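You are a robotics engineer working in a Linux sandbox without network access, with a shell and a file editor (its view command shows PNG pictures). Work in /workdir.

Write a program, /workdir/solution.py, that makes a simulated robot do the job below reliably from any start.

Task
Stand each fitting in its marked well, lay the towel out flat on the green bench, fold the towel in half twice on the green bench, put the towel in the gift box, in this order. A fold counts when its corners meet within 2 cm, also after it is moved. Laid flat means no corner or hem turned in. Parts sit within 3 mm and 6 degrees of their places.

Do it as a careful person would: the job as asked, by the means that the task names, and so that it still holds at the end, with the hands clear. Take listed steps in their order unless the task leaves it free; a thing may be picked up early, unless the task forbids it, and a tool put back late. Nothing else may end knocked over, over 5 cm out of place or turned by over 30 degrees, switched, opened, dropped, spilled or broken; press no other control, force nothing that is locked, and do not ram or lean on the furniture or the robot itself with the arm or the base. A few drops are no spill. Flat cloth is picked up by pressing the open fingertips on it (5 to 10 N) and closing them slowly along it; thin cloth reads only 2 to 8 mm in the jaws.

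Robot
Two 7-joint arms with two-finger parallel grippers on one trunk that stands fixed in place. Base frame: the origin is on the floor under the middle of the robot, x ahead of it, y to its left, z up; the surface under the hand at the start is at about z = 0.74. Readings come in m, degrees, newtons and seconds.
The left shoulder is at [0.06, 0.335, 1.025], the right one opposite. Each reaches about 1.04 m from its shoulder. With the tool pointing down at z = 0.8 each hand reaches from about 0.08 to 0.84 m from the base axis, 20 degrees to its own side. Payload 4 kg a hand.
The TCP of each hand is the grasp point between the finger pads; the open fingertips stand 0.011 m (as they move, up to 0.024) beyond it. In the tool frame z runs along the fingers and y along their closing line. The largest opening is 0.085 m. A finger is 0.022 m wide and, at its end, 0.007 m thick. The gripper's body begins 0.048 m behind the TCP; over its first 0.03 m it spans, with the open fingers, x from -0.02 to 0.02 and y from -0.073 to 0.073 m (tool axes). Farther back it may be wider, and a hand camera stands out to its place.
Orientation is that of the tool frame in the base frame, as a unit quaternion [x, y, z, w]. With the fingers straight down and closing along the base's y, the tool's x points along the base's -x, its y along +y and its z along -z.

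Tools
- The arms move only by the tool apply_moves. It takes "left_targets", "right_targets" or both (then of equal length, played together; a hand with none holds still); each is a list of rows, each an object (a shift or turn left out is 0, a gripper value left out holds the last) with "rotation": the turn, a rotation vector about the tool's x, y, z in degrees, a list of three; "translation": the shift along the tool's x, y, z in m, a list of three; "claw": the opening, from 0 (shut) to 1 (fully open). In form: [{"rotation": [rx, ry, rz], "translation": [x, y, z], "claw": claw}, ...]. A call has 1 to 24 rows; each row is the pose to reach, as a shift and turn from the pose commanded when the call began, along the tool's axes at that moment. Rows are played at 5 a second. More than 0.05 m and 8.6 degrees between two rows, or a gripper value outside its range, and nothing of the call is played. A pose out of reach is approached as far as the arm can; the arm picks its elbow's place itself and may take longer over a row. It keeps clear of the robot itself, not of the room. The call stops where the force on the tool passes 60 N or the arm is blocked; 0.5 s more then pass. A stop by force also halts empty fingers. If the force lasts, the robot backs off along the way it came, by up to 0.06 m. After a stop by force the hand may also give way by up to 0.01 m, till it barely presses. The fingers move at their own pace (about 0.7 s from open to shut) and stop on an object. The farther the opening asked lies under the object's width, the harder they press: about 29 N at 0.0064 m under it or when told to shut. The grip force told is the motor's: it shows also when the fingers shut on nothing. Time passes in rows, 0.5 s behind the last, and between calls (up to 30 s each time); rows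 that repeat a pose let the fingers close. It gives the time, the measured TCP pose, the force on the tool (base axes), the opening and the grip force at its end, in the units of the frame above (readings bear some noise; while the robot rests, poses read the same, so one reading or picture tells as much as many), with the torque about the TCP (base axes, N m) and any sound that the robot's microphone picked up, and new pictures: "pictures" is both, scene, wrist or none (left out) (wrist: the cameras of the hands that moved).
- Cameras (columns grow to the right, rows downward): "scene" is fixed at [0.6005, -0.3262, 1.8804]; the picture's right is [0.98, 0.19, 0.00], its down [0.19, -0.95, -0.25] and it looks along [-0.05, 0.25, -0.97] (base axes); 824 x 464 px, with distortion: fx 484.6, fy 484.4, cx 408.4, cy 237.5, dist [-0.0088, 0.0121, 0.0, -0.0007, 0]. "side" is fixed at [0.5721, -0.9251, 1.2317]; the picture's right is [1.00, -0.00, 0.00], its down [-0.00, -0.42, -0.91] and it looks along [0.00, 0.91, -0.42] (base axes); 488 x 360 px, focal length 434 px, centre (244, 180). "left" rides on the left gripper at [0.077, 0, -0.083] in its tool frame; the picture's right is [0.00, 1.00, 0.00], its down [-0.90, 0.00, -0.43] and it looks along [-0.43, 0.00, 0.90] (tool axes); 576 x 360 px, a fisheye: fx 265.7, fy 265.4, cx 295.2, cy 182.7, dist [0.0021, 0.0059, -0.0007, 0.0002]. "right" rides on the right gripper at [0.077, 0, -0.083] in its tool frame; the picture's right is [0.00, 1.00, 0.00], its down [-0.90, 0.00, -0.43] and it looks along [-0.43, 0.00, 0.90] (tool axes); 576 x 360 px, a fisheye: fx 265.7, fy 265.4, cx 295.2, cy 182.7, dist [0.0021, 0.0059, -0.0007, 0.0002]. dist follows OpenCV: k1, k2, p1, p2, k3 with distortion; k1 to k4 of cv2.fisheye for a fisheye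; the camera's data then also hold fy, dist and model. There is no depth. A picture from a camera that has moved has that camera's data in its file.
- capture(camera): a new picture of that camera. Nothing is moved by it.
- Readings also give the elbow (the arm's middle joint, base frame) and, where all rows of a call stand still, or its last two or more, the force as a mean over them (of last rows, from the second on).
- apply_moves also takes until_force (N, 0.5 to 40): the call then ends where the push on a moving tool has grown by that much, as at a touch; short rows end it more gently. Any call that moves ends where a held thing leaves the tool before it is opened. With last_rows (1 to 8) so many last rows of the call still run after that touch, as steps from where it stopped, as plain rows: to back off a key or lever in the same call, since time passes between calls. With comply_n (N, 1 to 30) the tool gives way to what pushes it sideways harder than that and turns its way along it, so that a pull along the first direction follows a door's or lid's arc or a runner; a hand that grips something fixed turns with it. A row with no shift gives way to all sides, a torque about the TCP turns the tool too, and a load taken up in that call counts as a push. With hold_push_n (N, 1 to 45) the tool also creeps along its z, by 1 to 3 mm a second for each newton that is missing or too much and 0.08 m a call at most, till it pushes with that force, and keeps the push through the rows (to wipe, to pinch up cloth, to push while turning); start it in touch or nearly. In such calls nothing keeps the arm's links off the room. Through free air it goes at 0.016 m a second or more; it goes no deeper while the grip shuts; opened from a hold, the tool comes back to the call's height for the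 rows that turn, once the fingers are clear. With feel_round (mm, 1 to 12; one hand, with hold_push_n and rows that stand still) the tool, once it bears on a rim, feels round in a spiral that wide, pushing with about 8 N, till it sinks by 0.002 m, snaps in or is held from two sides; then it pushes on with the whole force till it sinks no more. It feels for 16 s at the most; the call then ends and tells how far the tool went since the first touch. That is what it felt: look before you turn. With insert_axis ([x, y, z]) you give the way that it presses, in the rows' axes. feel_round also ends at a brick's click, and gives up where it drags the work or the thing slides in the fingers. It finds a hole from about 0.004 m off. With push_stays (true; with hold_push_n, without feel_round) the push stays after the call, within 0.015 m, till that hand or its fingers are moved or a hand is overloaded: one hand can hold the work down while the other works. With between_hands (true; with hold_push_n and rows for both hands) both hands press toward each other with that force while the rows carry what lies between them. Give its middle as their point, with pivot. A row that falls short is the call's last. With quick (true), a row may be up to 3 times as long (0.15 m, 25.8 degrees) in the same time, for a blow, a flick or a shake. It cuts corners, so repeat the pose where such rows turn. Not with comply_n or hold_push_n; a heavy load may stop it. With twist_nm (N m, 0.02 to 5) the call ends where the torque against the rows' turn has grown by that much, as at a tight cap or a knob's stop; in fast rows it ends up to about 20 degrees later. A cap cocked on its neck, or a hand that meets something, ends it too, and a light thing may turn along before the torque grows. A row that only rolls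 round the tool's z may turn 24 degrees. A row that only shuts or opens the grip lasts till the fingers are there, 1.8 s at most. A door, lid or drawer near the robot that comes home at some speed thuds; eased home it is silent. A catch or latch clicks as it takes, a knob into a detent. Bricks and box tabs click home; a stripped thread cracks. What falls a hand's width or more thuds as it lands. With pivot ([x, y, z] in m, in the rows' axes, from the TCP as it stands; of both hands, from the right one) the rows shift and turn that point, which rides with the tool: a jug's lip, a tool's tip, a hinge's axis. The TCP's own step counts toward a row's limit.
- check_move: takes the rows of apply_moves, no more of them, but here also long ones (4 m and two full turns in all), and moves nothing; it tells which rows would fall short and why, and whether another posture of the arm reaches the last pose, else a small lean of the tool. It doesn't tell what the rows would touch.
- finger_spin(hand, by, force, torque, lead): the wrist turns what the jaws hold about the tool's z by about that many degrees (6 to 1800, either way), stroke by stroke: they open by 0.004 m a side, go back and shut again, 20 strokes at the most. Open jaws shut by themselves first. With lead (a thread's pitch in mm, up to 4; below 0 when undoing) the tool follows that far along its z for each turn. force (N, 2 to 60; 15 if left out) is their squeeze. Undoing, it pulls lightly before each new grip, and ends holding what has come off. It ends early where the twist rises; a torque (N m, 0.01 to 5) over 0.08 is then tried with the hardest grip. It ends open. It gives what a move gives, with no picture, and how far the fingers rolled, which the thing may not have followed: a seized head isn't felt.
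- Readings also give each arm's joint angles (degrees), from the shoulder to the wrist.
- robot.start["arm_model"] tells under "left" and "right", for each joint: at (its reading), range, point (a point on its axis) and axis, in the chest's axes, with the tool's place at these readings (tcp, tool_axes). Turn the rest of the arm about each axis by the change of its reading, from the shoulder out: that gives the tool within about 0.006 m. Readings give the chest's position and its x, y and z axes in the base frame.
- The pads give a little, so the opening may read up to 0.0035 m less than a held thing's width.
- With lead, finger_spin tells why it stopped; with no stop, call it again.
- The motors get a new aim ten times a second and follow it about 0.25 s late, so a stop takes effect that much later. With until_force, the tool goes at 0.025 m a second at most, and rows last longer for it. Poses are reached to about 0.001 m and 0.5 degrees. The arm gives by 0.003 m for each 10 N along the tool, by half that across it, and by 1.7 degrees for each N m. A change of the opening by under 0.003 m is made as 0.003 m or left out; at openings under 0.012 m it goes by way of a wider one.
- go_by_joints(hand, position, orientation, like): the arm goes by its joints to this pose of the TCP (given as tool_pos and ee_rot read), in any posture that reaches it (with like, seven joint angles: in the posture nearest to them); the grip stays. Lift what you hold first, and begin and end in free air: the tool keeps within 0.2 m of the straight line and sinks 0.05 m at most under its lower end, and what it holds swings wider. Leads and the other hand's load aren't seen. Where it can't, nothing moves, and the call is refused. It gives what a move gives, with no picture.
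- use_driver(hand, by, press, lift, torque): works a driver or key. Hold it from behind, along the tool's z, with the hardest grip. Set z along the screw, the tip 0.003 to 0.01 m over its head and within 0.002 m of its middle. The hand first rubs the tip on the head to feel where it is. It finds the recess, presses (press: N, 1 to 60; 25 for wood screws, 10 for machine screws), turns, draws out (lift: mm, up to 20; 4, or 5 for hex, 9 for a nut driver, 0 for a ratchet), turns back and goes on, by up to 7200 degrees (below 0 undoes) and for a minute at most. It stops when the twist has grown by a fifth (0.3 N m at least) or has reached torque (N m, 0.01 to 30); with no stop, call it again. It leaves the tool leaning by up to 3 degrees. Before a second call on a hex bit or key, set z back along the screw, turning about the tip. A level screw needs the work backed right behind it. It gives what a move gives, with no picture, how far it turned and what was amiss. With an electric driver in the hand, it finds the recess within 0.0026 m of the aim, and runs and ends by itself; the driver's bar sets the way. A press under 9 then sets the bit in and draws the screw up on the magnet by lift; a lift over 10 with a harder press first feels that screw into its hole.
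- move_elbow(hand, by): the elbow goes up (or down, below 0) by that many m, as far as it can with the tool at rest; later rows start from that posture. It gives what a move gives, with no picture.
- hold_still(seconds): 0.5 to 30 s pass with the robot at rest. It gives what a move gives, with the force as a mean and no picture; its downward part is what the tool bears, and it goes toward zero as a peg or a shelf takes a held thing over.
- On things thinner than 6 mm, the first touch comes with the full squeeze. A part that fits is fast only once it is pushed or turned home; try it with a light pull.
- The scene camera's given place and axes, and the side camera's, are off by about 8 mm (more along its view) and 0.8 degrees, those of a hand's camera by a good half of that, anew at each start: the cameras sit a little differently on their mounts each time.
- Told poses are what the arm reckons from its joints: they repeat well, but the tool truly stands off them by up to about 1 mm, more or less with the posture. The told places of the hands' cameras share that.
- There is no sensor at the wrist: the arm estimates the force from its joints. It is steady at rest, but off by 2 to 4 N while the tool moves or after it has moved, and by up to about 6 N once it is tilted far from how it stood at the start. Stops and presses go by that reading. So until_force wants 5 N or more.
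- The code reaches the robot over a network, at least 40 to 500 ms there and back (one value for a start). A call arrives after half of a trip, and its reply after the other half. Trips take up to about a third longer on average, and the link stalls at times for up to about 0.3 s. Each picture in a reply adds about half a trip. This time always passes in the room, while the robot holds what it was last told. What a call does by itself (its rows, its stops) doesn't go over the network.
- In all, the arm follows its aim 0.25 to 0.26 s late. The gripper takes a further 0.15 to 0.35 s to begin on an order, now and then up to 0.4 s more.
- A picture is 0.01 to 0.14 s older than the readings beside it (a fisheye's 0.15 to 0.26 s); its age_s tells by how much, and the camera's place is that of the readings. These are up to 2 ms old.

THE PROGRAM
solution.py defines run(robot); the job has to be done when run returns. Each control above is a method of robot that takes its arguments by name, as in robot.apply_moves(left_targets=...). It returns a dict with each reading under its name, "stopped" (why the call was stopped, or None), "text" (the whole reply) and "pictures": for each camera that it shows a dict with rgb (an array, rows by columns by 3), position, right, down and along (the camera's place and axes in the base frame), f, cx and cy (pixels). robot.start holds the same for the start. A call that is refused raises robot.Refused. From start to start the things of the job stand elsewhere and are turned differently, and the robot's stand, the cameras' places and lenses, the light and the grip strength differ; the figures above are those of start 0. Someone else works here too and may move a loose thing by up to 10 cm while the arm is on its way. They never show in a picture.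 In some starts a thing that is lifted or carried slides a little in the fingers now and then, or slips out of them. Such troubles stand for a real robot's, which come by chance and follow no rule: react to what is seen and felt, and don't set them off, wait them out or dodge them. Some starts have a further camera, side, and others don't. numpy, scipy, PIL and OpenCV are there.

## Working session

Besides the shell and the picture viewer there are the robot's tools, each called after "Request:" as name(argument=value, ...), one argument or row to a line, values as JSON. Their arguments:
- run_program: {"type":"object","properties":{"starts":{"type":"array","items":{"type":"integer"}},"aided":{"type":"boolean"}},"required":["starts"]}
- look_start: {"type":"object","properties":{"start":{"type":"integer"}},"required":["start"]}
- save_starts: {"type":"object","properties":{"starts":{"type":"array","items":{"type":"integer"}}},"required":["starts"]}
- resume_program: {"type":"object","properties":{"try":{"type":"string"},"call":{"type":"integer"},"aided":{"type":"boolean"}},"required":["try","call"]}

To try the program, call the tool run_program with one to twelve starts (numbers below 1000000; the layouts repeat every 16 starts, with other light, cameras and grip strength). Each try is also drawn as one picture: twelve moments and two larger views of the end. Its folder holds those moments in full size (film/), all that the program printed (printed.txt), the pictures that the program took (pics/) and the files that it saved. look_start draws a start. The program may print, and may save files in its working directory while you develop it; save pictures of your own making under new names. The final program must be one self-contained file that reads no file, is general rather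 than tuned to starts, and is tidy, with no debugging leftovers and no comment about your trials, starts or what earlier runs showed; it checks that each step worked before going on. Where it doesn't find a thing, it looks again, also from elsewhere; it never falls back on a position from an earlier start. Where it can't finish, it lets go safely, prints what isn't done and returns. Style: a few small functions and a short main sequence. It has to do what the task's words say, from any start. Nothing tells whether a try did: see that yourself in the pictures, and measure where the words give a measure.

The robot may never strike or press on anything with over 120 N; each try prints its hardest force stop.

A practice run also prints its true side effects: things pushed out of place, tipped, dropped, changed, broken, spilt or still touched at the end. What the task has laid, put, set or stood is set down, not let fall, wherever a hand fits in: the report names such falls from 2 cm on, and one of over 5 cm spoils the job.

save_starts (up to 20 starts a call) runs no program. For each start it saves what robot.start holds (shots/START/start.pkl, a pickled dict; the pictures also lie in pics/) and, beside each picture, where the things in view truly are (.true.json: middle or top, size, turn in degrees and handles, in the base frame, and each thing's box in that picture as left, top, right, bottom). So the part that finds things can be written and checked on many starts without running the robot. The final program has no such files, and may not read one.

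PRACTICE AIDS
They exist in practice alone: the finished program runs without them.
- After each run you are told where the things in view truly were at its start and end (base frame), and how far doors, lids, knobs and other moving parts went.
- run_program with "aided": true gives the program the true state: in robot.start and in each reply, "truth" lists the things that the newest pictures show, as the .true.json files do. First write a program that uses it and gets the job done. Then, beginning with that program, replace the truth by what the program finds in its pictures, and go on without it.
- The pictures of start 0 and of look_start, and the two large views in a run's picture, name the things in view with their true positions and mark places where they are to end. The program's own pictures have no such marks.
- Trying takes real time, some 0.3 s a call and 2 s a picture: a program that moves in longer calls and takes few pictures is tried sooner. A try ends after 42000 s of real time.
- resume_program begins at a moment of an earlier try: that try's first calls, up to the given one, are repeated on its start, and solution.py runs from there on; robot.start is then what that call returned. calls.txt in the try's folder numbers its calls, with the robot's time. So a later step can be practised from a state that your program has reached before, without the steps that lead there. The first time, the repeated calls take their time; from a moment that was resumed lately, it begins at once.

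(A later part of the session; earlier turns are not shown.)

View /tmp/a.png

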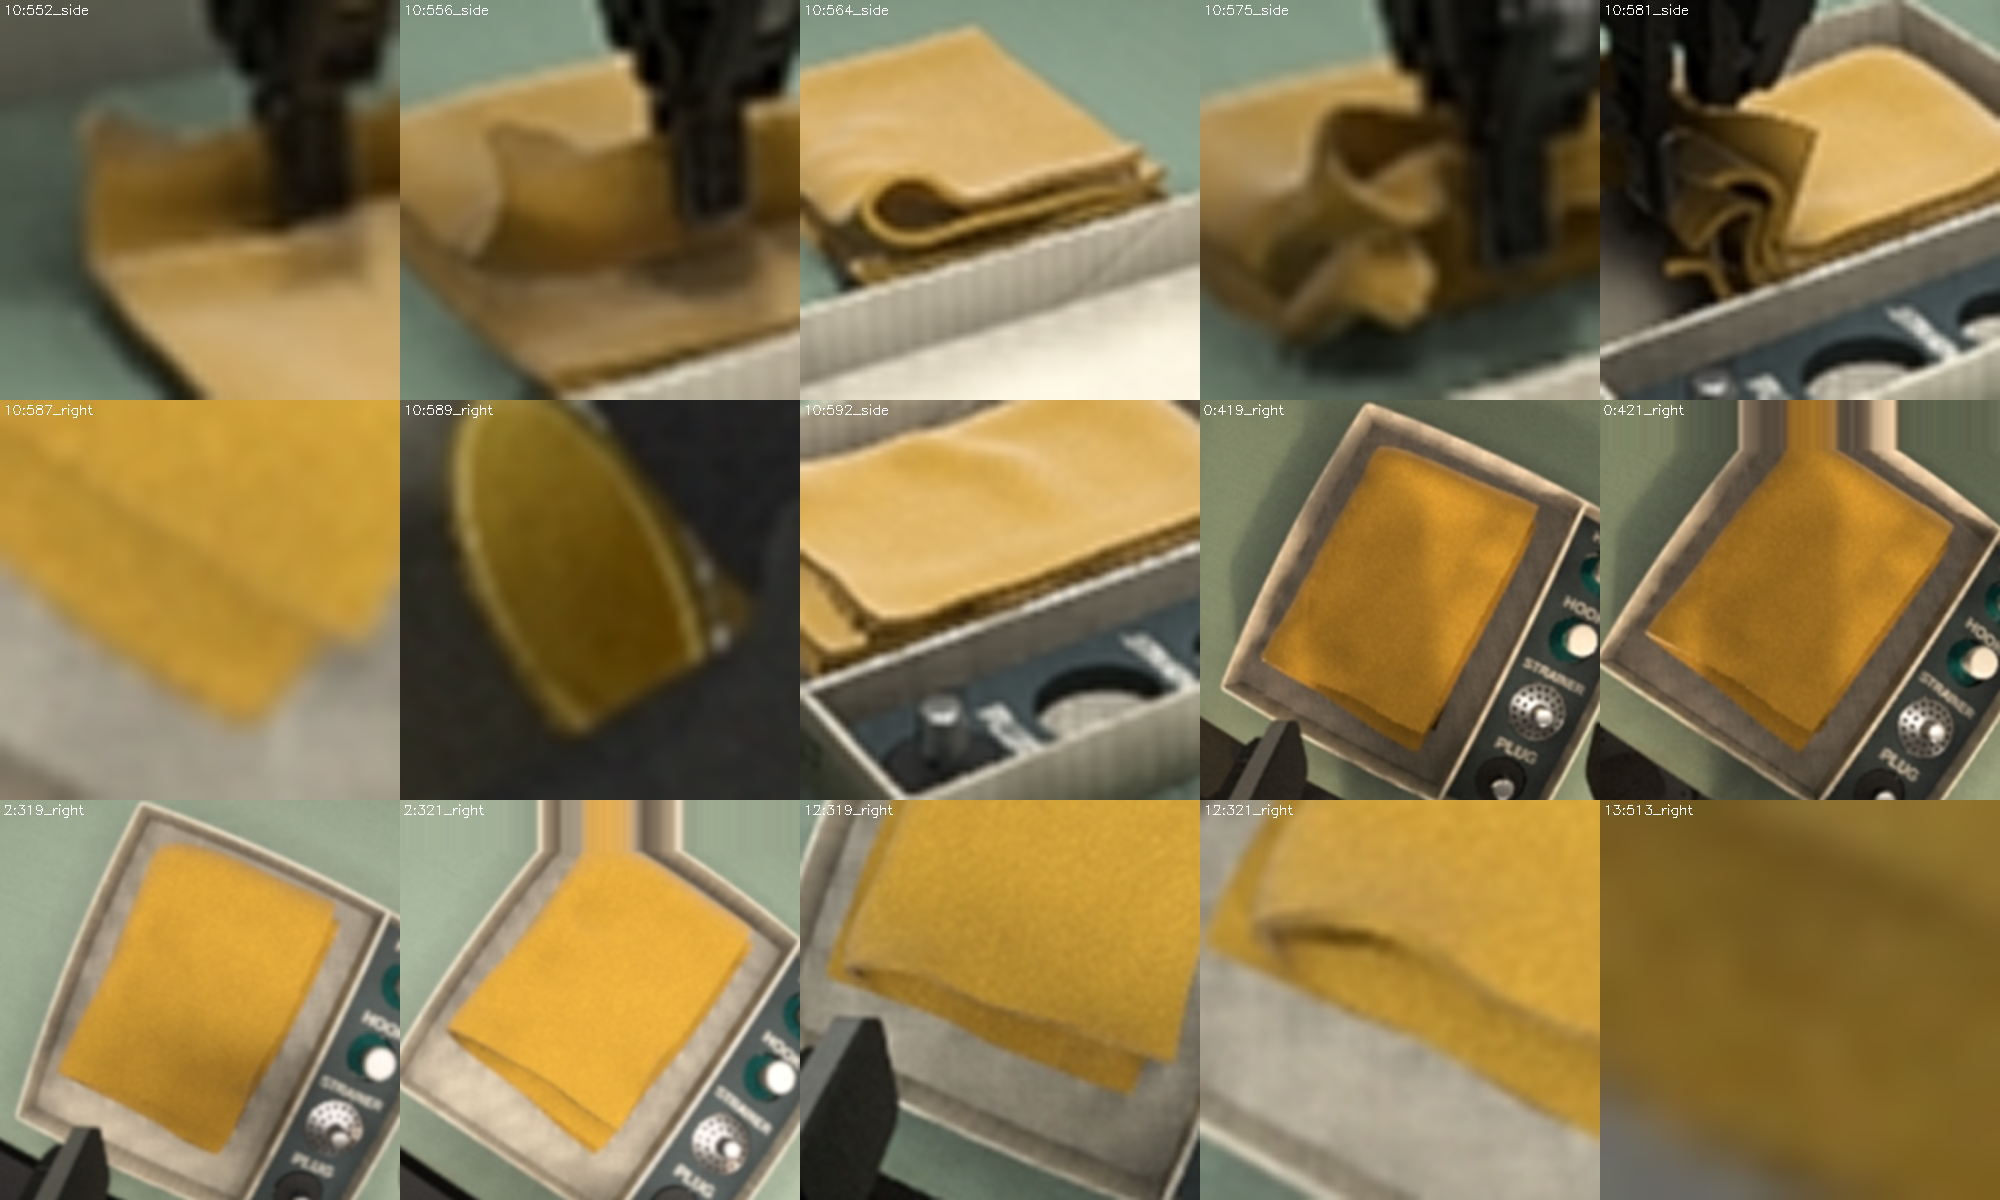

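```bash
cd /workdir; for s in 13 0 2 10 12; do echo == $s; awk '/STATE flat/{f=1} /STATE fold1/{f=0} f' runs/011_start$s/log.txt | grep -E '^      T|pinch<fold.* w[0-9]\.|carry<' | sed 's/ 0\./ ./g; s/-0\./-./g' | cut -c1-140 | awk '/^      T/{t=$0; next} {if (t) print t; t=""; print} END{print t}'; done
```

```text
== 13
      T [[.374 .027 .744] [.638 .034 .746] [.638 .423 .743] [.363 .421 .744]] .99 .75
451 884s(25) pinch<fold_lengthwise L .5049 .4018 .7684 h-78 t0 r0 w4.1 F0,-1,6  
      T [[.366 .037 .744] [.639 .034 .746] [.62 .43 .743] [.386 .428 .743]] .95 .757
452 885s(8) pinch<fold_lengthwise L .5039 .4028 .7728 h-78 t-0 r-0 w4.1 F1,0,-1  
      T [[.366 .038 .744] [.639 .035 .746] [.622 .43 .743] [.386 .428 .743]] .95 .761
456 898s(28) pinch<fold_lengthwise R .5082 .0523 .7676 h-78 t-0 r0 w3.2 F0,0,7  
      T [[.386 .034 .743] [.624 .031 .746] [.622 .427 .743] [.386 .428 .743]] .9 .761
457 899s(7) pinch<fold_lengthwise R .5076 .0506 .7707 h-78 t0 r-0 w2.7 F2,-1,1  
      T [[.388 .033 .743] [.628 .033 .746] [.622 .428 .743] [.386 .428 .743]] .92 .761
458 903s(38) carry<lay L .6054 .4041 .9476 h-79 t-0 r0 w4.1 F0,0,-2 R .6036 .0450 .9483 h-79 t-4 r9 w2.4 F-0,1,-0  
      T [[.603 .034 .804] [.632 .042 .813] [.603 .426 .801] [.595 .426 .799]] .11 .94
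461 909s(30) carry<lay L .4108 .4037 .7760 h-79 t0 r0 w4.1 F2,0,2 R .4095 .0470 .7748 h-78 t-0 r0 w2.4 F2,0,0  
      T [[.526 .034 .743] [.534 .038 .751] [.54 .427 .747] [.531 .424 .743]] .5 .775
== 0
357 729s(49) pinch<fold_lengthwise L .5093 .3979 .7676 h-89 t0 r0 w4.0 F-0,-3,7  
      T [[.391 .427 .745] [.626 .425 .743] [.64 .027 .743] [.369 .03 .743]] .95 .758
358 730s(14) pinch<fold_lengthwise L .5087 .3995 .7719 h-89 t-0 r0 w4.0 F1,-1,-0  
      T [[.391 .427 .745] [.627 .425 .743] [.64 .027 .743] [.369 .031 .743]] .95 .763
362 748s(169) pinch<fold_lengthwise R .5134 .0476 .7677 h-89 t0 r0 w6.0 F-1,0,7  
      T [[.389 .423 .745] [.629 .422 .743] [.622 .023 .743] [.395 .027 .743]] .92 .763
363 749s(21) pinch<fold_lengthwise R .5128 .0455 .7710 h-90 t0 r-0 w4.0 F-1,2,-0  
      T [[.389 .422 .745] [.63 .419 .743] [.619 .021 .743] [.395 .026 .743]] .9 .763
364 754s(50) carry<lay L .6056 .4030 .9486 h-90 t0 r0 w4.0 F-0,-2,0 R .6025 .0446 .9476 h-91 t-6 r8 w4.0 F-2,1,0  
      T [[.596 .423 .802] [.608 .419 .802] [.602 .023 .815] [.59 .039 .801]] .11 .939
367 759s(53) carry<lay L .4097 .4034 .7764 h-90 t-0 r0 w4.0 F2,-2,1 R .4102 .0455 .7741 h-90 t-0 r0 w4.0 F-0,-0,0  
      T [[.529 .42 .743] [.539 .413 .746] [.523 .025 .751] [.534 .036 .744]] .51 .773
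== 2
      T [[.571 .373 .743] [.296 .361 .745] [.325 .004 .743] [.587 -.02 .743]] .98 .758
255 493s(41) pinch<fold_lengthwise L .4387 .3463 .7681 h-87 t0 r-0 w6.4 F-3,-2,7  
      T [[.554 .381 .743] [.314 .37 .744] [.317 -.013 .744] [.592 -.015 .743]] .96 .757
256 494s(5) pinch<fold_lengthwise L .4381 .3474 .7731 h-87 t-0 r-0 w6.0 F-2,1,-0  
      T [[.556 .382 .743] [.315 .371 .744] [.317 -.014 .743] [.592 -.014 .743]] .96 .763
260 505s(30) pinch<fold_lengthwise R .4542 .0086 .7675 h-87 t-1 r0 w4.8 F-2,2,7  
      T [[.559 .38 .743] [.315 .371 .744] [.334 -.02 .743] [.573 -.018 .743]] .91 .763
261 506s(9) pinch<fold_lengthwise R .4537 .0060 .7716 h-87 t0 r-0 w4.4 F-1,1,-3  
      T [[.559 .377 .743] [.315 .37 .744] [.333 -.021 .743] [.573 -.02 .743]] .92 .763
262 510s(49) carry<lay L .6060 .3473 .9476 h-89 t-0 r-0 w6.0 F-2,-1,2 R .6057 .0022 .9476 h-90 t0 r-0 w4.4 F-1,0,-1  
      T [[.608 .369 .8] [.592 .371 .801] [.604 -.016 .801] [.614 -.024 .8]] .08 .937
265 515s(50) carry<lay L .4103 .3474 .7747 h-89 t-0 r-0 w6.0 F-0,0,1 R .4108 .0034 .7753 h-90 t-0 r0 w4.8 F2,-1,3  
      T [[.539 .368 .748] [.533 .369 .743] [.531 -.016 .745] [.544 -.02 .749]] .53 .759
== 10
524 1001s(103) pinch<fold_lengthwise L .4456 .4468 .7682 h-89 t0 r0 w5.3 F-1,-4,7  
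      T [[.564 .479 .743] [.324 .473 .746] [.307 .083 .743] [.583 .082 .743]] .95 .754
525 1002s(10) pinch<fold_lengthwise L .4454 .4482 .7743 h-89 t0 r-0 w5.3 F-1,-1,2  
      T [[.562 .481 .743] [.324 .475 .746] [.307 .084 .743] [.584 .085 .743]] .95 .76
529 1019s(100) pinch<fold_lengthwise R .4502 .0973 .7681 h-89 t-1 r0 w4.4 F-2,2,7  
      T [[.564 .477 .743] [.324 .471 .748] [.329 .078 .743] [.564 .08 .743]] .92 .76
530 1020s(7) pinch<fold_lengthwise R .4493 .0949 .7703 h-89 t0 r-0 w3.9 F-0,3,0  
      T [[.564 .475 .743] [.324 .47 .748] [.33 .077 .743] [.562 .078 .743]] .91 .76
531 1025s(34) carry<lay L .6055 .4536 .9478 h-90 t0 r0 w5.3 F-1,-4,0 R .6033 .0955 .9475 h-90 t-6 r8 w3.9 F-2,3,-0  
      T [[.598 .467 .802] [.589 .472 .8] [.613 .084 .804] [.625 .096 .806]] .13 .934
534 1030s(28) carry<lay L .4102 .4537 .7760 h-90 t0 r0 w5.3 F0,-4,2 R .4102 .0981 .7762 h-90 t-0 r0 w3.9 F-1,2,2  
      T [[.538 .469 .745] [.532 .473 .743] [.535 .089 .743] [.538 .086 .748]] .5 .757
== 12
254 486s(41) pinch<fold_lengthwise L .4524 .3490 .7684 h-90 t0 r0 w4.2 F-1,-2,7  
      T [[.31 -.017 .743] [.581 -.015 .758] [.564 .379 .743] [.334 .378 .744]] .96 .758
255 487s(8) pinch<fold_lengthwise L .4521 .3498 .7738 h-90 t-0 r0 w4.2 F1,-1,1  
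      T [[.31 -.017 .743] [.582 -.013 .758] [.562 .38 .743] [.335 .379 .744]] .95 .761
259 500s(46) pinch<fold_lengthwise R .4494 -.0012 .7683 h-90 t-0 r0 w4.6 F-0,1,7  
      T [[.329 -.019 .743] [.563 -.015 .757] [.562 .379 .743] [.335 .378 .745]] .9 .761
260 501s(9) pinch<fold_lengthwise R .4485 -.0043 .7723 h-90 t0 r-0 w4.6 F1,0,-0  
      T [[.328 -.019 .743] [.564 -.016 .757] [.562 .377 .743] [.335 .377 .745]] .9 .762
261 505s(38) carry<lay L .6054 .3531 .9476 h-89 t0 r0 w4.2 F-1,-3,-0 R .6060 -.0032 .9492 h-89 t0 r-0 w4.6 F0,2,-2  
      T [[.601 -.02 .803] [.629 -.01 .809] [.59 .376 .819] [.586 .373 .803]] .09 .939
264 510s(45) carry<lay L .4100 .3537 .7766 h-89 t0 r0 w4.2 F2,-3,2 R .4111 -.0035 .7751 h-89 t0 r0 w4.6 F1,1,3  
      T [[.533 -.015 .745] [.539 -.007 .763] [.521 .38 .747] [.524 .375 .743]] .51 .763
```

```bash
cd /workdir; ls dev; wc -l dev/*.py; cat dev/mk.sh; cat dev/p1_core.py
```

```text
base0.py
base1.py
crop.py
e1.py
e2.py
e3.py
e4.py
e5.py
e6.py
e7.py
e8.py
ed.py
kin.py
lg.sh
mk.sh
mock.py
mont.py
off.py
old_p4.txt
old_p5.txt
p1_core.py
p2_box.py
p3_fit.py
p4_see.py
p5_hold.py
p6_towel.py
shim.py
sm.sh
tops.py
vis0.py
zoom.py
    62 dev/base0.py
   115 dev/base1.py
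    14 dev/crop.py
    20 dev/e1.py
    23 dev/e2.py
    21 dev/e3.py
    12 dev/e4.py
    73 dev/e5.py
    28 dev/e6.py
    17 dev/e7.py
    33 dev/e8.py
     4 dev/ed.py
    24 dev/kin.py
    54 dev/mock.py
    11 dev/mont.py
    20 dev/off.py
   402 dev/p1_core.py
   169 dev/p2_box.py
   256 dev/p3_fit.py
    96 dev/p4_see.py
   182 dev/p5_hold.py
   241 dev/p6_towel.py
    63 dev/shim.py
    16 dev/tops.py
    25 dev/vis0.py
     9 dev/zoom.py
  1990 total
#!/bin/bash
cd /workdir; cat dev/p[0-9]_*.py dev/shim.py $1 > solution.py; python3 -m py_compile solution.py; date
"""Pack the gift box: fittings into their wells, then the towel laid flat, folded twice and put in.

A pose is an array (x, y, z, heading, tilt, roll): the TCP, the direction of the hand's camera side,
the lean of the fingers toward that side, and their lean along the closing line (m and degrees).
"""
import collections
import contextlib
import itertools

import cv2
import numpy as np
from scipy import ndimage
from scipy.optimize import least_squares
from scipy.spatial.transform import Rotation

HANDS = ("left", "right")
OTHER = {"left": "right", "right": "left"}
OPEN = 0.085
FINGERTIP = 0.023
CAMERA = np.array([0.077, 0.0, -0.083])
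BENCH_Z = 0.74
NOTHING = np.array([[9.0, 0, 0, 0]])
HAND_BALLS = np.array([(0, 0, 0, 0.025), (0, 0.04, -0.04, 0.033), (0, -0.04, -0.04, 0.033), (0, 0, -0.09, 0.045),
                       (0, 0, -0.16, 0.048), (0, 0, -0.23, 0.05), (0.077, 0, -0.09, 0.04)])


class Failed(Exception):
    """The job can't be finished."""


class Mishap(Exception):
    """A step went wrong and has to be begun again."""


# ---------------------------------------------------------------- geometry

def norm(v):
    return np.linalg.norm(v, axis=-1)


def unit(v):
    return np.asarray(v, float) / norm(v)


def cross(a, b):
    return a[..., 0] * b[..., 1] - a[..., 1] * b[..., 0]


def along(degrees):
    return np.stack([np.cos(np.radians(degrees)), np.sin(np.radians(degrees))], -1)


def bearing(v):
    return np.degrees(np.arctan2(v[1], v[0]))


def wrap(degrees, period=360):
    return (degrees + period / 2) % period - period / 2


def raised(xy, z):
    return np.concatenate([xy, np.broadcast_to(z, xy.shape[:-1])[..., None]], -1)


def axes_of(pose):
    turn = Rotation.from_euler("ZYX", [pose[3], -pose[4], pose[5]], degrees=True)
    return turn.as_matrix() * [1, -1, -1]


def pose_at(xy, z, heading=0.0, tilt=0.0, roll=0.0, point=(0, 0, FINGERTIP)):
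    """The pose that brings a point of the tool, by default the fingertips, to a place."""
    pose = np.array([xy[0], xy[1], z, heading, tilt, roll], float)
    pose[:3] -= axes_of(pose) @ point
    return pose


def shifted(pose, xy=(0, 0), z=0.0):
    return pose + np.array([xy[0], xy[1], z, 0, 0, 0])


def fill_in(tracks, step, turn=8.0):
    """Even steps through the poses of one or two hands (hand, pose, 6), without the first pose."""
    parts = []
    for a, b in zip(tracks.swapaxes(0, 1), tracks.swapaxes(0, 1)[1:]):
        count = max(norm((b - a)[:, :3]).max() / step, np.abs(b - a)[:, 3:].sum(1).max() / turn, 1)
        parts.extend(np.linspace(a, b, int(np.ceil(count)) + 1)[1:])
    return np.array(parts).swapaxes(0, 1)


# ---------------------------------------------------------------- arms

class Arm:
    """Kinematics of one arm, to foresee its joint limits and its distance from walls and the other arm."""

    def __init__(self, start, hand):
        model, chest = start["arm_model"][hand], np.array(start["chest position"])
        self.side = 1 if hand == "left" else -1
        self.at, self.limits = np.radians(model["at"]), np.radians(model["range"])
        self.points, self.axes = np.array(model["point"]) + chest, np.array(model["axis"])
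        self.tcp, self.tool = np.array(model["tcp"]) + chest, np.array(model["tool_axes"]).T
        self.walls, self.other = np.array([9.0, 9.0]), None

    def azimuth(self, xy):
        return bearing(np.asarray(xy)[:2] - self.points[1, :2])

    def forward(self, q):
        turn, shift, points, axes = np.eye(3), np.zeros(3), [], []
        own_turns = Rotation.from_rotvec(self.axes * (q - self.at)[:, None]).as_matrix()
        for point, axis, own in zip(self.points, self.axes, own_turns):
            points.append(turn @ point + shift)
            axes.append(turn @ axis)
            turn, shift = turn @ own, shift + turn @ (point - own @ point)
        return turn @ self.tcp + shift, turn @ self.tool, np.array(points), np.array(axes)

    def solve(self, q, pose, elbow=None):
        """Joints for a pose by the least motion from q, or with the elbow's swivel given."""
        goal = axes_of(pose)
        for _ in range(30):
            tcp, tool, points, axes = self.forward(q)
            miss = np.r_[pose[:3] - tcp, Rotation.from_matrix(goal @ tool.T).as_rotvec()]
            jacobian = np.vstack([np.cross(axes, tcp - points).T, axes.T])
            if elbow is not None:
                miss = np.r_[miss, 0.2 * (elbow - q[2])]
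                jacobian = np.vstack([jacobian, 0.2 * np.eye(7)[2]])
            if norm(miss) < 0.002:
                return q
            step = jacobian.T @ np.linalg.solve(jacobian @ jacobian.T + 1e-4 * np.eye(len(miss)), miss)
            q = q + step * min(1, 0.4 / np.abs(step).max())
        return None

    def posture(self, pose):
        """Joints for a pose with the elbow up and a little inward."""
        azimuth = self.azimuth(pose)
        seed = np.radians([-self.side * azimuth, 30, 0, 90, 0, 60, self.side * (azimuth - pose[3])])
        return self.solve(seed, pose, elbow=0.1 + 0.1 * self.side)

    def balls(self, q):
        """Balls (x, y, z, radius) that cover the arm; the first seven are its links."""
        tcp, tool, points, _ = self.forward(q)
        links = np.vstack([np.linspace(*points[[1, 3]], 5)[2:], np.linspace(*points[[3, 5]], 5)[1:]])
        return np.vstack([np.c_[links, np.full(7, 0.06)], np.c_[tcp + HAND_BALLS[:, :3] @ tool.T, HAND_BALLS[:, 3]]])

    def clearance(self, q, other):
        own = self.balls(q)
        apart = norm(own[:, None, :3] - other[:, :3]) - own[:, 3:] - other[:, 3]
        return min(apart.min(), (self.walls - own[:, :2] - own[:, 3:]).min(), own[:7, 2].min() - BENCH_Z - 0.11)

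    def slack(self, q, other=None):
        """The room left to joint limits and obstacles, in m (a degree counts as 4 mm)."""
        if q is None:
            return -1.0
        joints = min((q - self.limits[:, 0]).min(), (self.limits[:, 1] - q).min(), (q[3] - 0.25) / 2)
        return min(np.degrees(joints) * 0.004, self.clearance(q, self.other if other is None else other))

    def rehearse(self, poses, q=None):
        """The least slack on the way through some poses, and the joints at the end."""
        q = self.posture(poses[0]) if q is None else q
        least = self.slack(q)
        for pose in fill_in(np.array([[poses[0], *poses]]), 0.06, 15)[0]:
            if q is None or least < -0.05:
                return min(least, -0.05), None
            before, q = q, self.solve(q, pose)
            least = min(least, self.slack(q), 1 if q is None else (0.7 - np.abs(q - before).max()) / 5)
        return least, q

    def first_fit(self, ways, enough=0.02):
        """The first of some lists of poses that leaves enough slack, else the one that leaves most."""
        tried = []
        for way in ways:
            tried.append((self.rehearse(way)[0], way))
            if tried[-1][0] >= enough:
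                break
        return max(tried, key=lambda entry: entry[0])


class Rig:
    """The robot, moved by poses in the base frame."""

    def __init__(self, robot):
        self.robot = robot
        self.arms = {hand: Arm(robot.start, hand) for hand in HANDS}
        self.heading = {"left": -180.0, "right": 180.0}
        self.camera_fix = {hand: np.zeros(6) for hand in HANDS}
        self.note(robot.start)

    def note(self, reply):
        self.reply = reply
        for hand, arm in self.arms.items():
            self.arms[OTHER[hand]].other = arm.balls(self.joints(hand))

    def pose(self, hand):
        turn = Rotation.from_quat(self.reply[hand + "_ee_rot"]).as_matrix() * [1, -1, -1]
        heading, tilt, roll = Rotation.from_matrix(turn).as_euler("ZYX", degrees=True)
        self.heading[hand] += wrap(heading - self.heading[hand])
        return np.r_[self.reply[hand + "_tool_pos"], self.heading[hand], -tilt, roll]

    def tip(self, hand):
        pose = self.pose(hand)
        return pose[:3] + axes_of(pose)[:, 2] * FINGERTIP

    def width(self, hand):
        return self.reply[hand + "_width"]

    def joints(self, hand):
        return np.radians(self.reply[hand + "_joint angles"])

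    def tracks(self, ways, step):
        return fill_in(np.array([np.vstack([self.pose(hand), ways[hand]]) for hand in ways]), step)

    def rehearse(self, ways, measure=Arm.slack):
        """The least slack, or clearance, at the start and on the way of some hands that move together."""
        joints, least = {hand: self.joints(hand) for hand in HANDS}, []
        for poses in [(), *self.tracks(ways, 0.04).swapaxes(0, 1)]:
            joints.update({hand: self.arms[hand].solve(joints[hand], pose) for hand, pose in zip(ways, poses)})
            if any(q is None for q in joints.values()):
                return least[0], -1.0
            least.append(min(measure(self.arms[hand], joints[hand], self.arms[OTHER[hand]].balls(joints[OTHER[hand]]))
                             for hand in ways))
        return least[0], min(least)

    def move(self, ways, grip=None, step=0.04, rest=0, ease=False, **options):
        """Takes each hand through its poses, with one opening or one per row; tells why it stopped."""
        first, least = self.rehearse(ways, Arm.clearance)
        if least < min(first - 0.003, -0.005):
            raise Mishap("a move would leave an arm no room")
        origins = {hand: self.pose(hand) for hand in ways}
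        tracks = self.tracks(ways, step)
        if ease:
            padded = np.concatenate([np.array([*origins.values()])[:, None]] * 5 + [tracks] + [tracks[:, -1:]] * 5, 1)
            tracks = np.lib.stride_tricks.sliding_window_view(padded, 6, axis=1).mean(-1)
        tracks = np.concatenate([tracks] + [tracks[:, -1:]] * rest, 1)
        for first in range(0, tracks.shape[1], 24):
            targets = {}
            for hand, track in zip(ways, tracks):
                origin = track[first - 1] if first else origins[hand]
                rows = [self.row(origin, pose) for pose in track[first:first + 24]]
                if grip is not None:
                    openings = np.atleast_1d(grip)
                    for index, row in enumerate(rows, first):
                        row["claw"] = float(openings[min(index, len(openings) - 1)] / OPEN)
                targets[hand + "_targets"] = rows
                self.heading[hand] = track[first + len(rows) // 2, 3]
            self.note(self.robot.apply_moves(**targets, **options))
            if self.reply["stopped"]:
                break
        return self.reply["stopped"]

    @staticmethod
    def row(origin, pose):
        back = axes_of(origin).T
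        return {"translation": (back @ (pose - origin)[:3]).tolist(),
                "rotation": Rotation.from_matrix(back @ axes_of(pose)).as_rotvec(degrees=True).tolist()}

    def stay(self, hands, grip=None, rows=1, **options):
        return self.move({hand: self.pose(hand) for hand in hands}, grip, rest=rows - 1, **options)

    def lift(self, hands, by, grip=None, step=0.03):
        return self.move({hand: shifted(self.pose(hand), z=by) for hand in hands}, grip, step)

    def travel(self, hand, goal, then=(), grip=None):
        """Takes an empty hand to a pose, arriving in a posture that suits the poses that follow."""
        arm, here = self.arms[hand], self.pose(hand)
        needed = min(0.01, arm.slack(self.joints(hand)) - 0.003)
        aside = shifted((here + goal) / 2, (0, 0.12 * arm.side))
        for route in ([goal], [aside, goal], [shifted(aside, (-0.12, 0), 0.05), goal]):
            slack, q = arm.rehearse([here, *route], self.joints(hand))
            if slack > max(needed, -0.05):
                if self.move({hand: route}, grip):
                    raise Mishap("a hand was stopped on its way")
                if abs(q[2]) > 0.6 or arm.rehearse([goal, *then], q)[0] < 0.025:
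                    self.set_posture(hand, goal)
                return
        if grip is not None and abs(grip - self.width(hand)) > 0.004:
            self.stay([hand], grip)
        for pose in [here, *fill_in(np.array([[here, goal]]), 0.25, 70)[0]]:
            self.set_posture(hand, pose)
        if norm(self.pose(hand)[:3] - goal[:3]) > 0.004:
            self.move({hand: goal})

    def set_posture(self, hand, pose):
        """Goes to a pose by the joints, into the arm's usual posture, if there is room for that."""
        arm, now = self.arms[hand], self.joints(hand)
        q = arm.posture(pose)
        if arm.slack(q) < 0 or np.abs(q - now).max() < 0.15:
            return
        if min(arm.clearance(between, arm.other) for between in np.linspace(now, q, 12)[1:]) > 0.005:
            with contextlib.suppress(self.robot.Refused):
                self.note(self.robot.go_by_joints(
                    hand=hand, position=pose[:3].tolist(), like=np.degrees(q).tolist(),
                    orientation=Rotation.from_matrix(axes_of(pose)).as_quat().tolist()))
                self.heading[hand] = pose[3]

    def raise_elbows(self, hands):
        for hand in hands:
            if abs(self.joints(hand)[2]) > 0.2:
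                self.note(self.robot.move_elbow(hand=hand, by=0.15))

    def park(self, hand):
        goal = pose_at((0.34, 0.36), 1.08) if hand == "left" else pose_at((0.42, -0.36), 1.05, 0, 10)
        if norm(self.pose(hand) - goal) > 2 or norm(self.pose(hand)[:3] - goal[:3]) > 0.02:
            self.travel(hand, goal, grip=OPEN)

    def look(self, hand):
        """A picture from a hand's camera, once the hand has come to rest."""
        self.stay([hand], pictures="wrist")
        return View(hand, self.reply["pictures"][hand], self.pose(hand), self.camera_fix[hand])

    def look_at(self, hand, xy, distance, turn=0.0, tilts=(25, 15, 35, 5, 45, -5, 55, -15)):
        """Brings a hand's camera to face a place on the bench and takes a picture."""
        arm = self.arms[hand]
        focus = CAMERA + distance * np.array([-0.37, 0, 0.93])
        ways = ([pose_at(xy, BENCH_Z, arm.azimuth(xy) + turn + extra, tilt, point=focus)]
                for extra in (0, -35, 35) for tilt in tilts)
        self.travel(hand, arm.first_fit(ways)[1][0], grip=OPEN)
        return self.look(hand)


# ---------------------------------------------------------------- pictures

class View:
    """A picture from a hand's fisheye camera, with a correction of the camera's told place."""

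    def __init__(self, hand, picture, pose, fix):
        self.hand, self.picture, self.pose, self.rgb = hand, picture, pose, picture["rgb"]
        told = np.array([picture["right"], picture["down"], picture["along"]]).T
        self.position = picture["position"] + told @ fix[:3]
        self.axes = told @ Rotation.from_rotvec(fix[3:]).as_matrix()
        self.focal = np.array([picture["f"], picture["fy"]])
        self.centre = np.array([picture["cx"], picture["cy"]])
        self.angles = np.linspace(0, 2, 400)
        self.radii = self.angles * np.polyval([*picture["dist"][::-1], 1], self.angles ** 2)

    def corrected(self, fix):
        return View(self.hand, self.picture, self.pose, fix)

    def pixels(self, xy, z):
        seen = (raised(xy, z) - self.position) @ self.axes
        off = norm(seen[..., :2]) + 1e-9
        radius = np.interp(np.arctan2(off, seen[..., 2]), self.angles, self.radii)
        return seen[..., :2] * (radius / off)[..., None] * self.focal + self.centre

    def ground(self, pixels, z):
        flat = (pixels - self.centre) / self.focal
        off = norm(flat)[..., None] + 1e-9
        angle = np.interp(off, self.radii, self.angles)
        rays = np.concatenate([flat / off * np.sin(angle), np.cos(angle)], -1) @ self.axes.T
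        return self.position[:2] + rays[..., :2] * (z - self.position[2]) / rays[..., 2:]

    def colours(self, xy, z):
        where = self.pixels(xy, z).astype(np.float32)
        return cv2.remap(self.rgb.astype(np.float32), where[..., 0], where[..., 1], cv2.INTER_LINEAR)

    def tints(self, xy, z):
        """Greenness, warmth and brightness at some places, as log ratios to those of the bench."""
        picture = tints_of(self.rgb[::4, ::4]).reshape(3, -1)
        plain = picture[:, (picture[2] > 3.5) & (picture[1] < 0.6)]
        greenest = plain[0] > np.percentile(plain[0], 92) - 0.04
        return tints_of(self.colours(xy, z)) - np.median(plain[:, greenest], axis=1)[:, None, None]

    def sees(self, xy, z):
        """Which places are in the picture and not behind the open fingers."""
        off = self.pixels(xy, z) - self.centre
        size = np.array(self.rgb.shape[1::-1])
        inside = (np.abs(off + self.centre - size / 2) < size / 2 - 3).all(-1) & (norm(off / self.focal) < 1.02)
        tool = axes_of(self.pose)
        eye = (self.position - self.pose[:3]) @ tool
        rays = (raised(xy, z) - self.position) @ tool
        front = eye + rays * ((eye[0] - 0.013) / np.maximum(-rays[..., :1], 1e-6))
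        side, depth = np.abs(front[..., 1]), front[..., 2]
        hidden = (depth < 0.017) & (side > 0.027) & (side < 0.07 - np.minimum(depth, 0)) | (depth < -0.042)
        return inside & ~hidden


class Grid:
    """A raster of places seen from above: rows run along x, columns along y."""

    def __init__(self, low, high, cell):
        self.low, self.cell = np.array(low, float), cell
        self.xy = np.stack(np.meshgrid(*[np.arange(a, b, cell) for a, b in zip(low, high)], indexing="ij"), -1)

    def place(self, index):
        return self.low + np.asarray(index) * self.cell


def largest(mask):
    labels, count = ndimage.label(mask)
    return labels == 1 + np.argmax(np.bincount(labels.ravel())[1:]) if count else mask


def tints_of(rgb):
    red, green, blue = np.moveaxis(np.log(cv2.GaussianBlur(rgb.astype(np.float32), (0, 0), 0.8) + 8), -1, 0)
    return np.array([green - 0.7 * red - 0.3 * blue, red - blue, green])


def edge_ring(view, centre, radius, z, signal, inward, outward):
    """Pixels where a signal falls most steeply on rays that cross a circle."""
    rays, steps = along(np.arange(0, 360, 7.5)), np.arange(radius - inward, radius + outward, 0.0002)
    places = centre + rays[:, None] * steps[None, :, None]
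    slope = ndimage.gaussian_filter1d(signal(view.colours(places, z)), 3.5, axis=1, order=1)
    steepest = slope.argmin(1)
    found = places[np.arange(len(rays)), steepest][(steepest > 2) & (steepest < len(steps) - 3)]
    return view.pixels(found, z)
```

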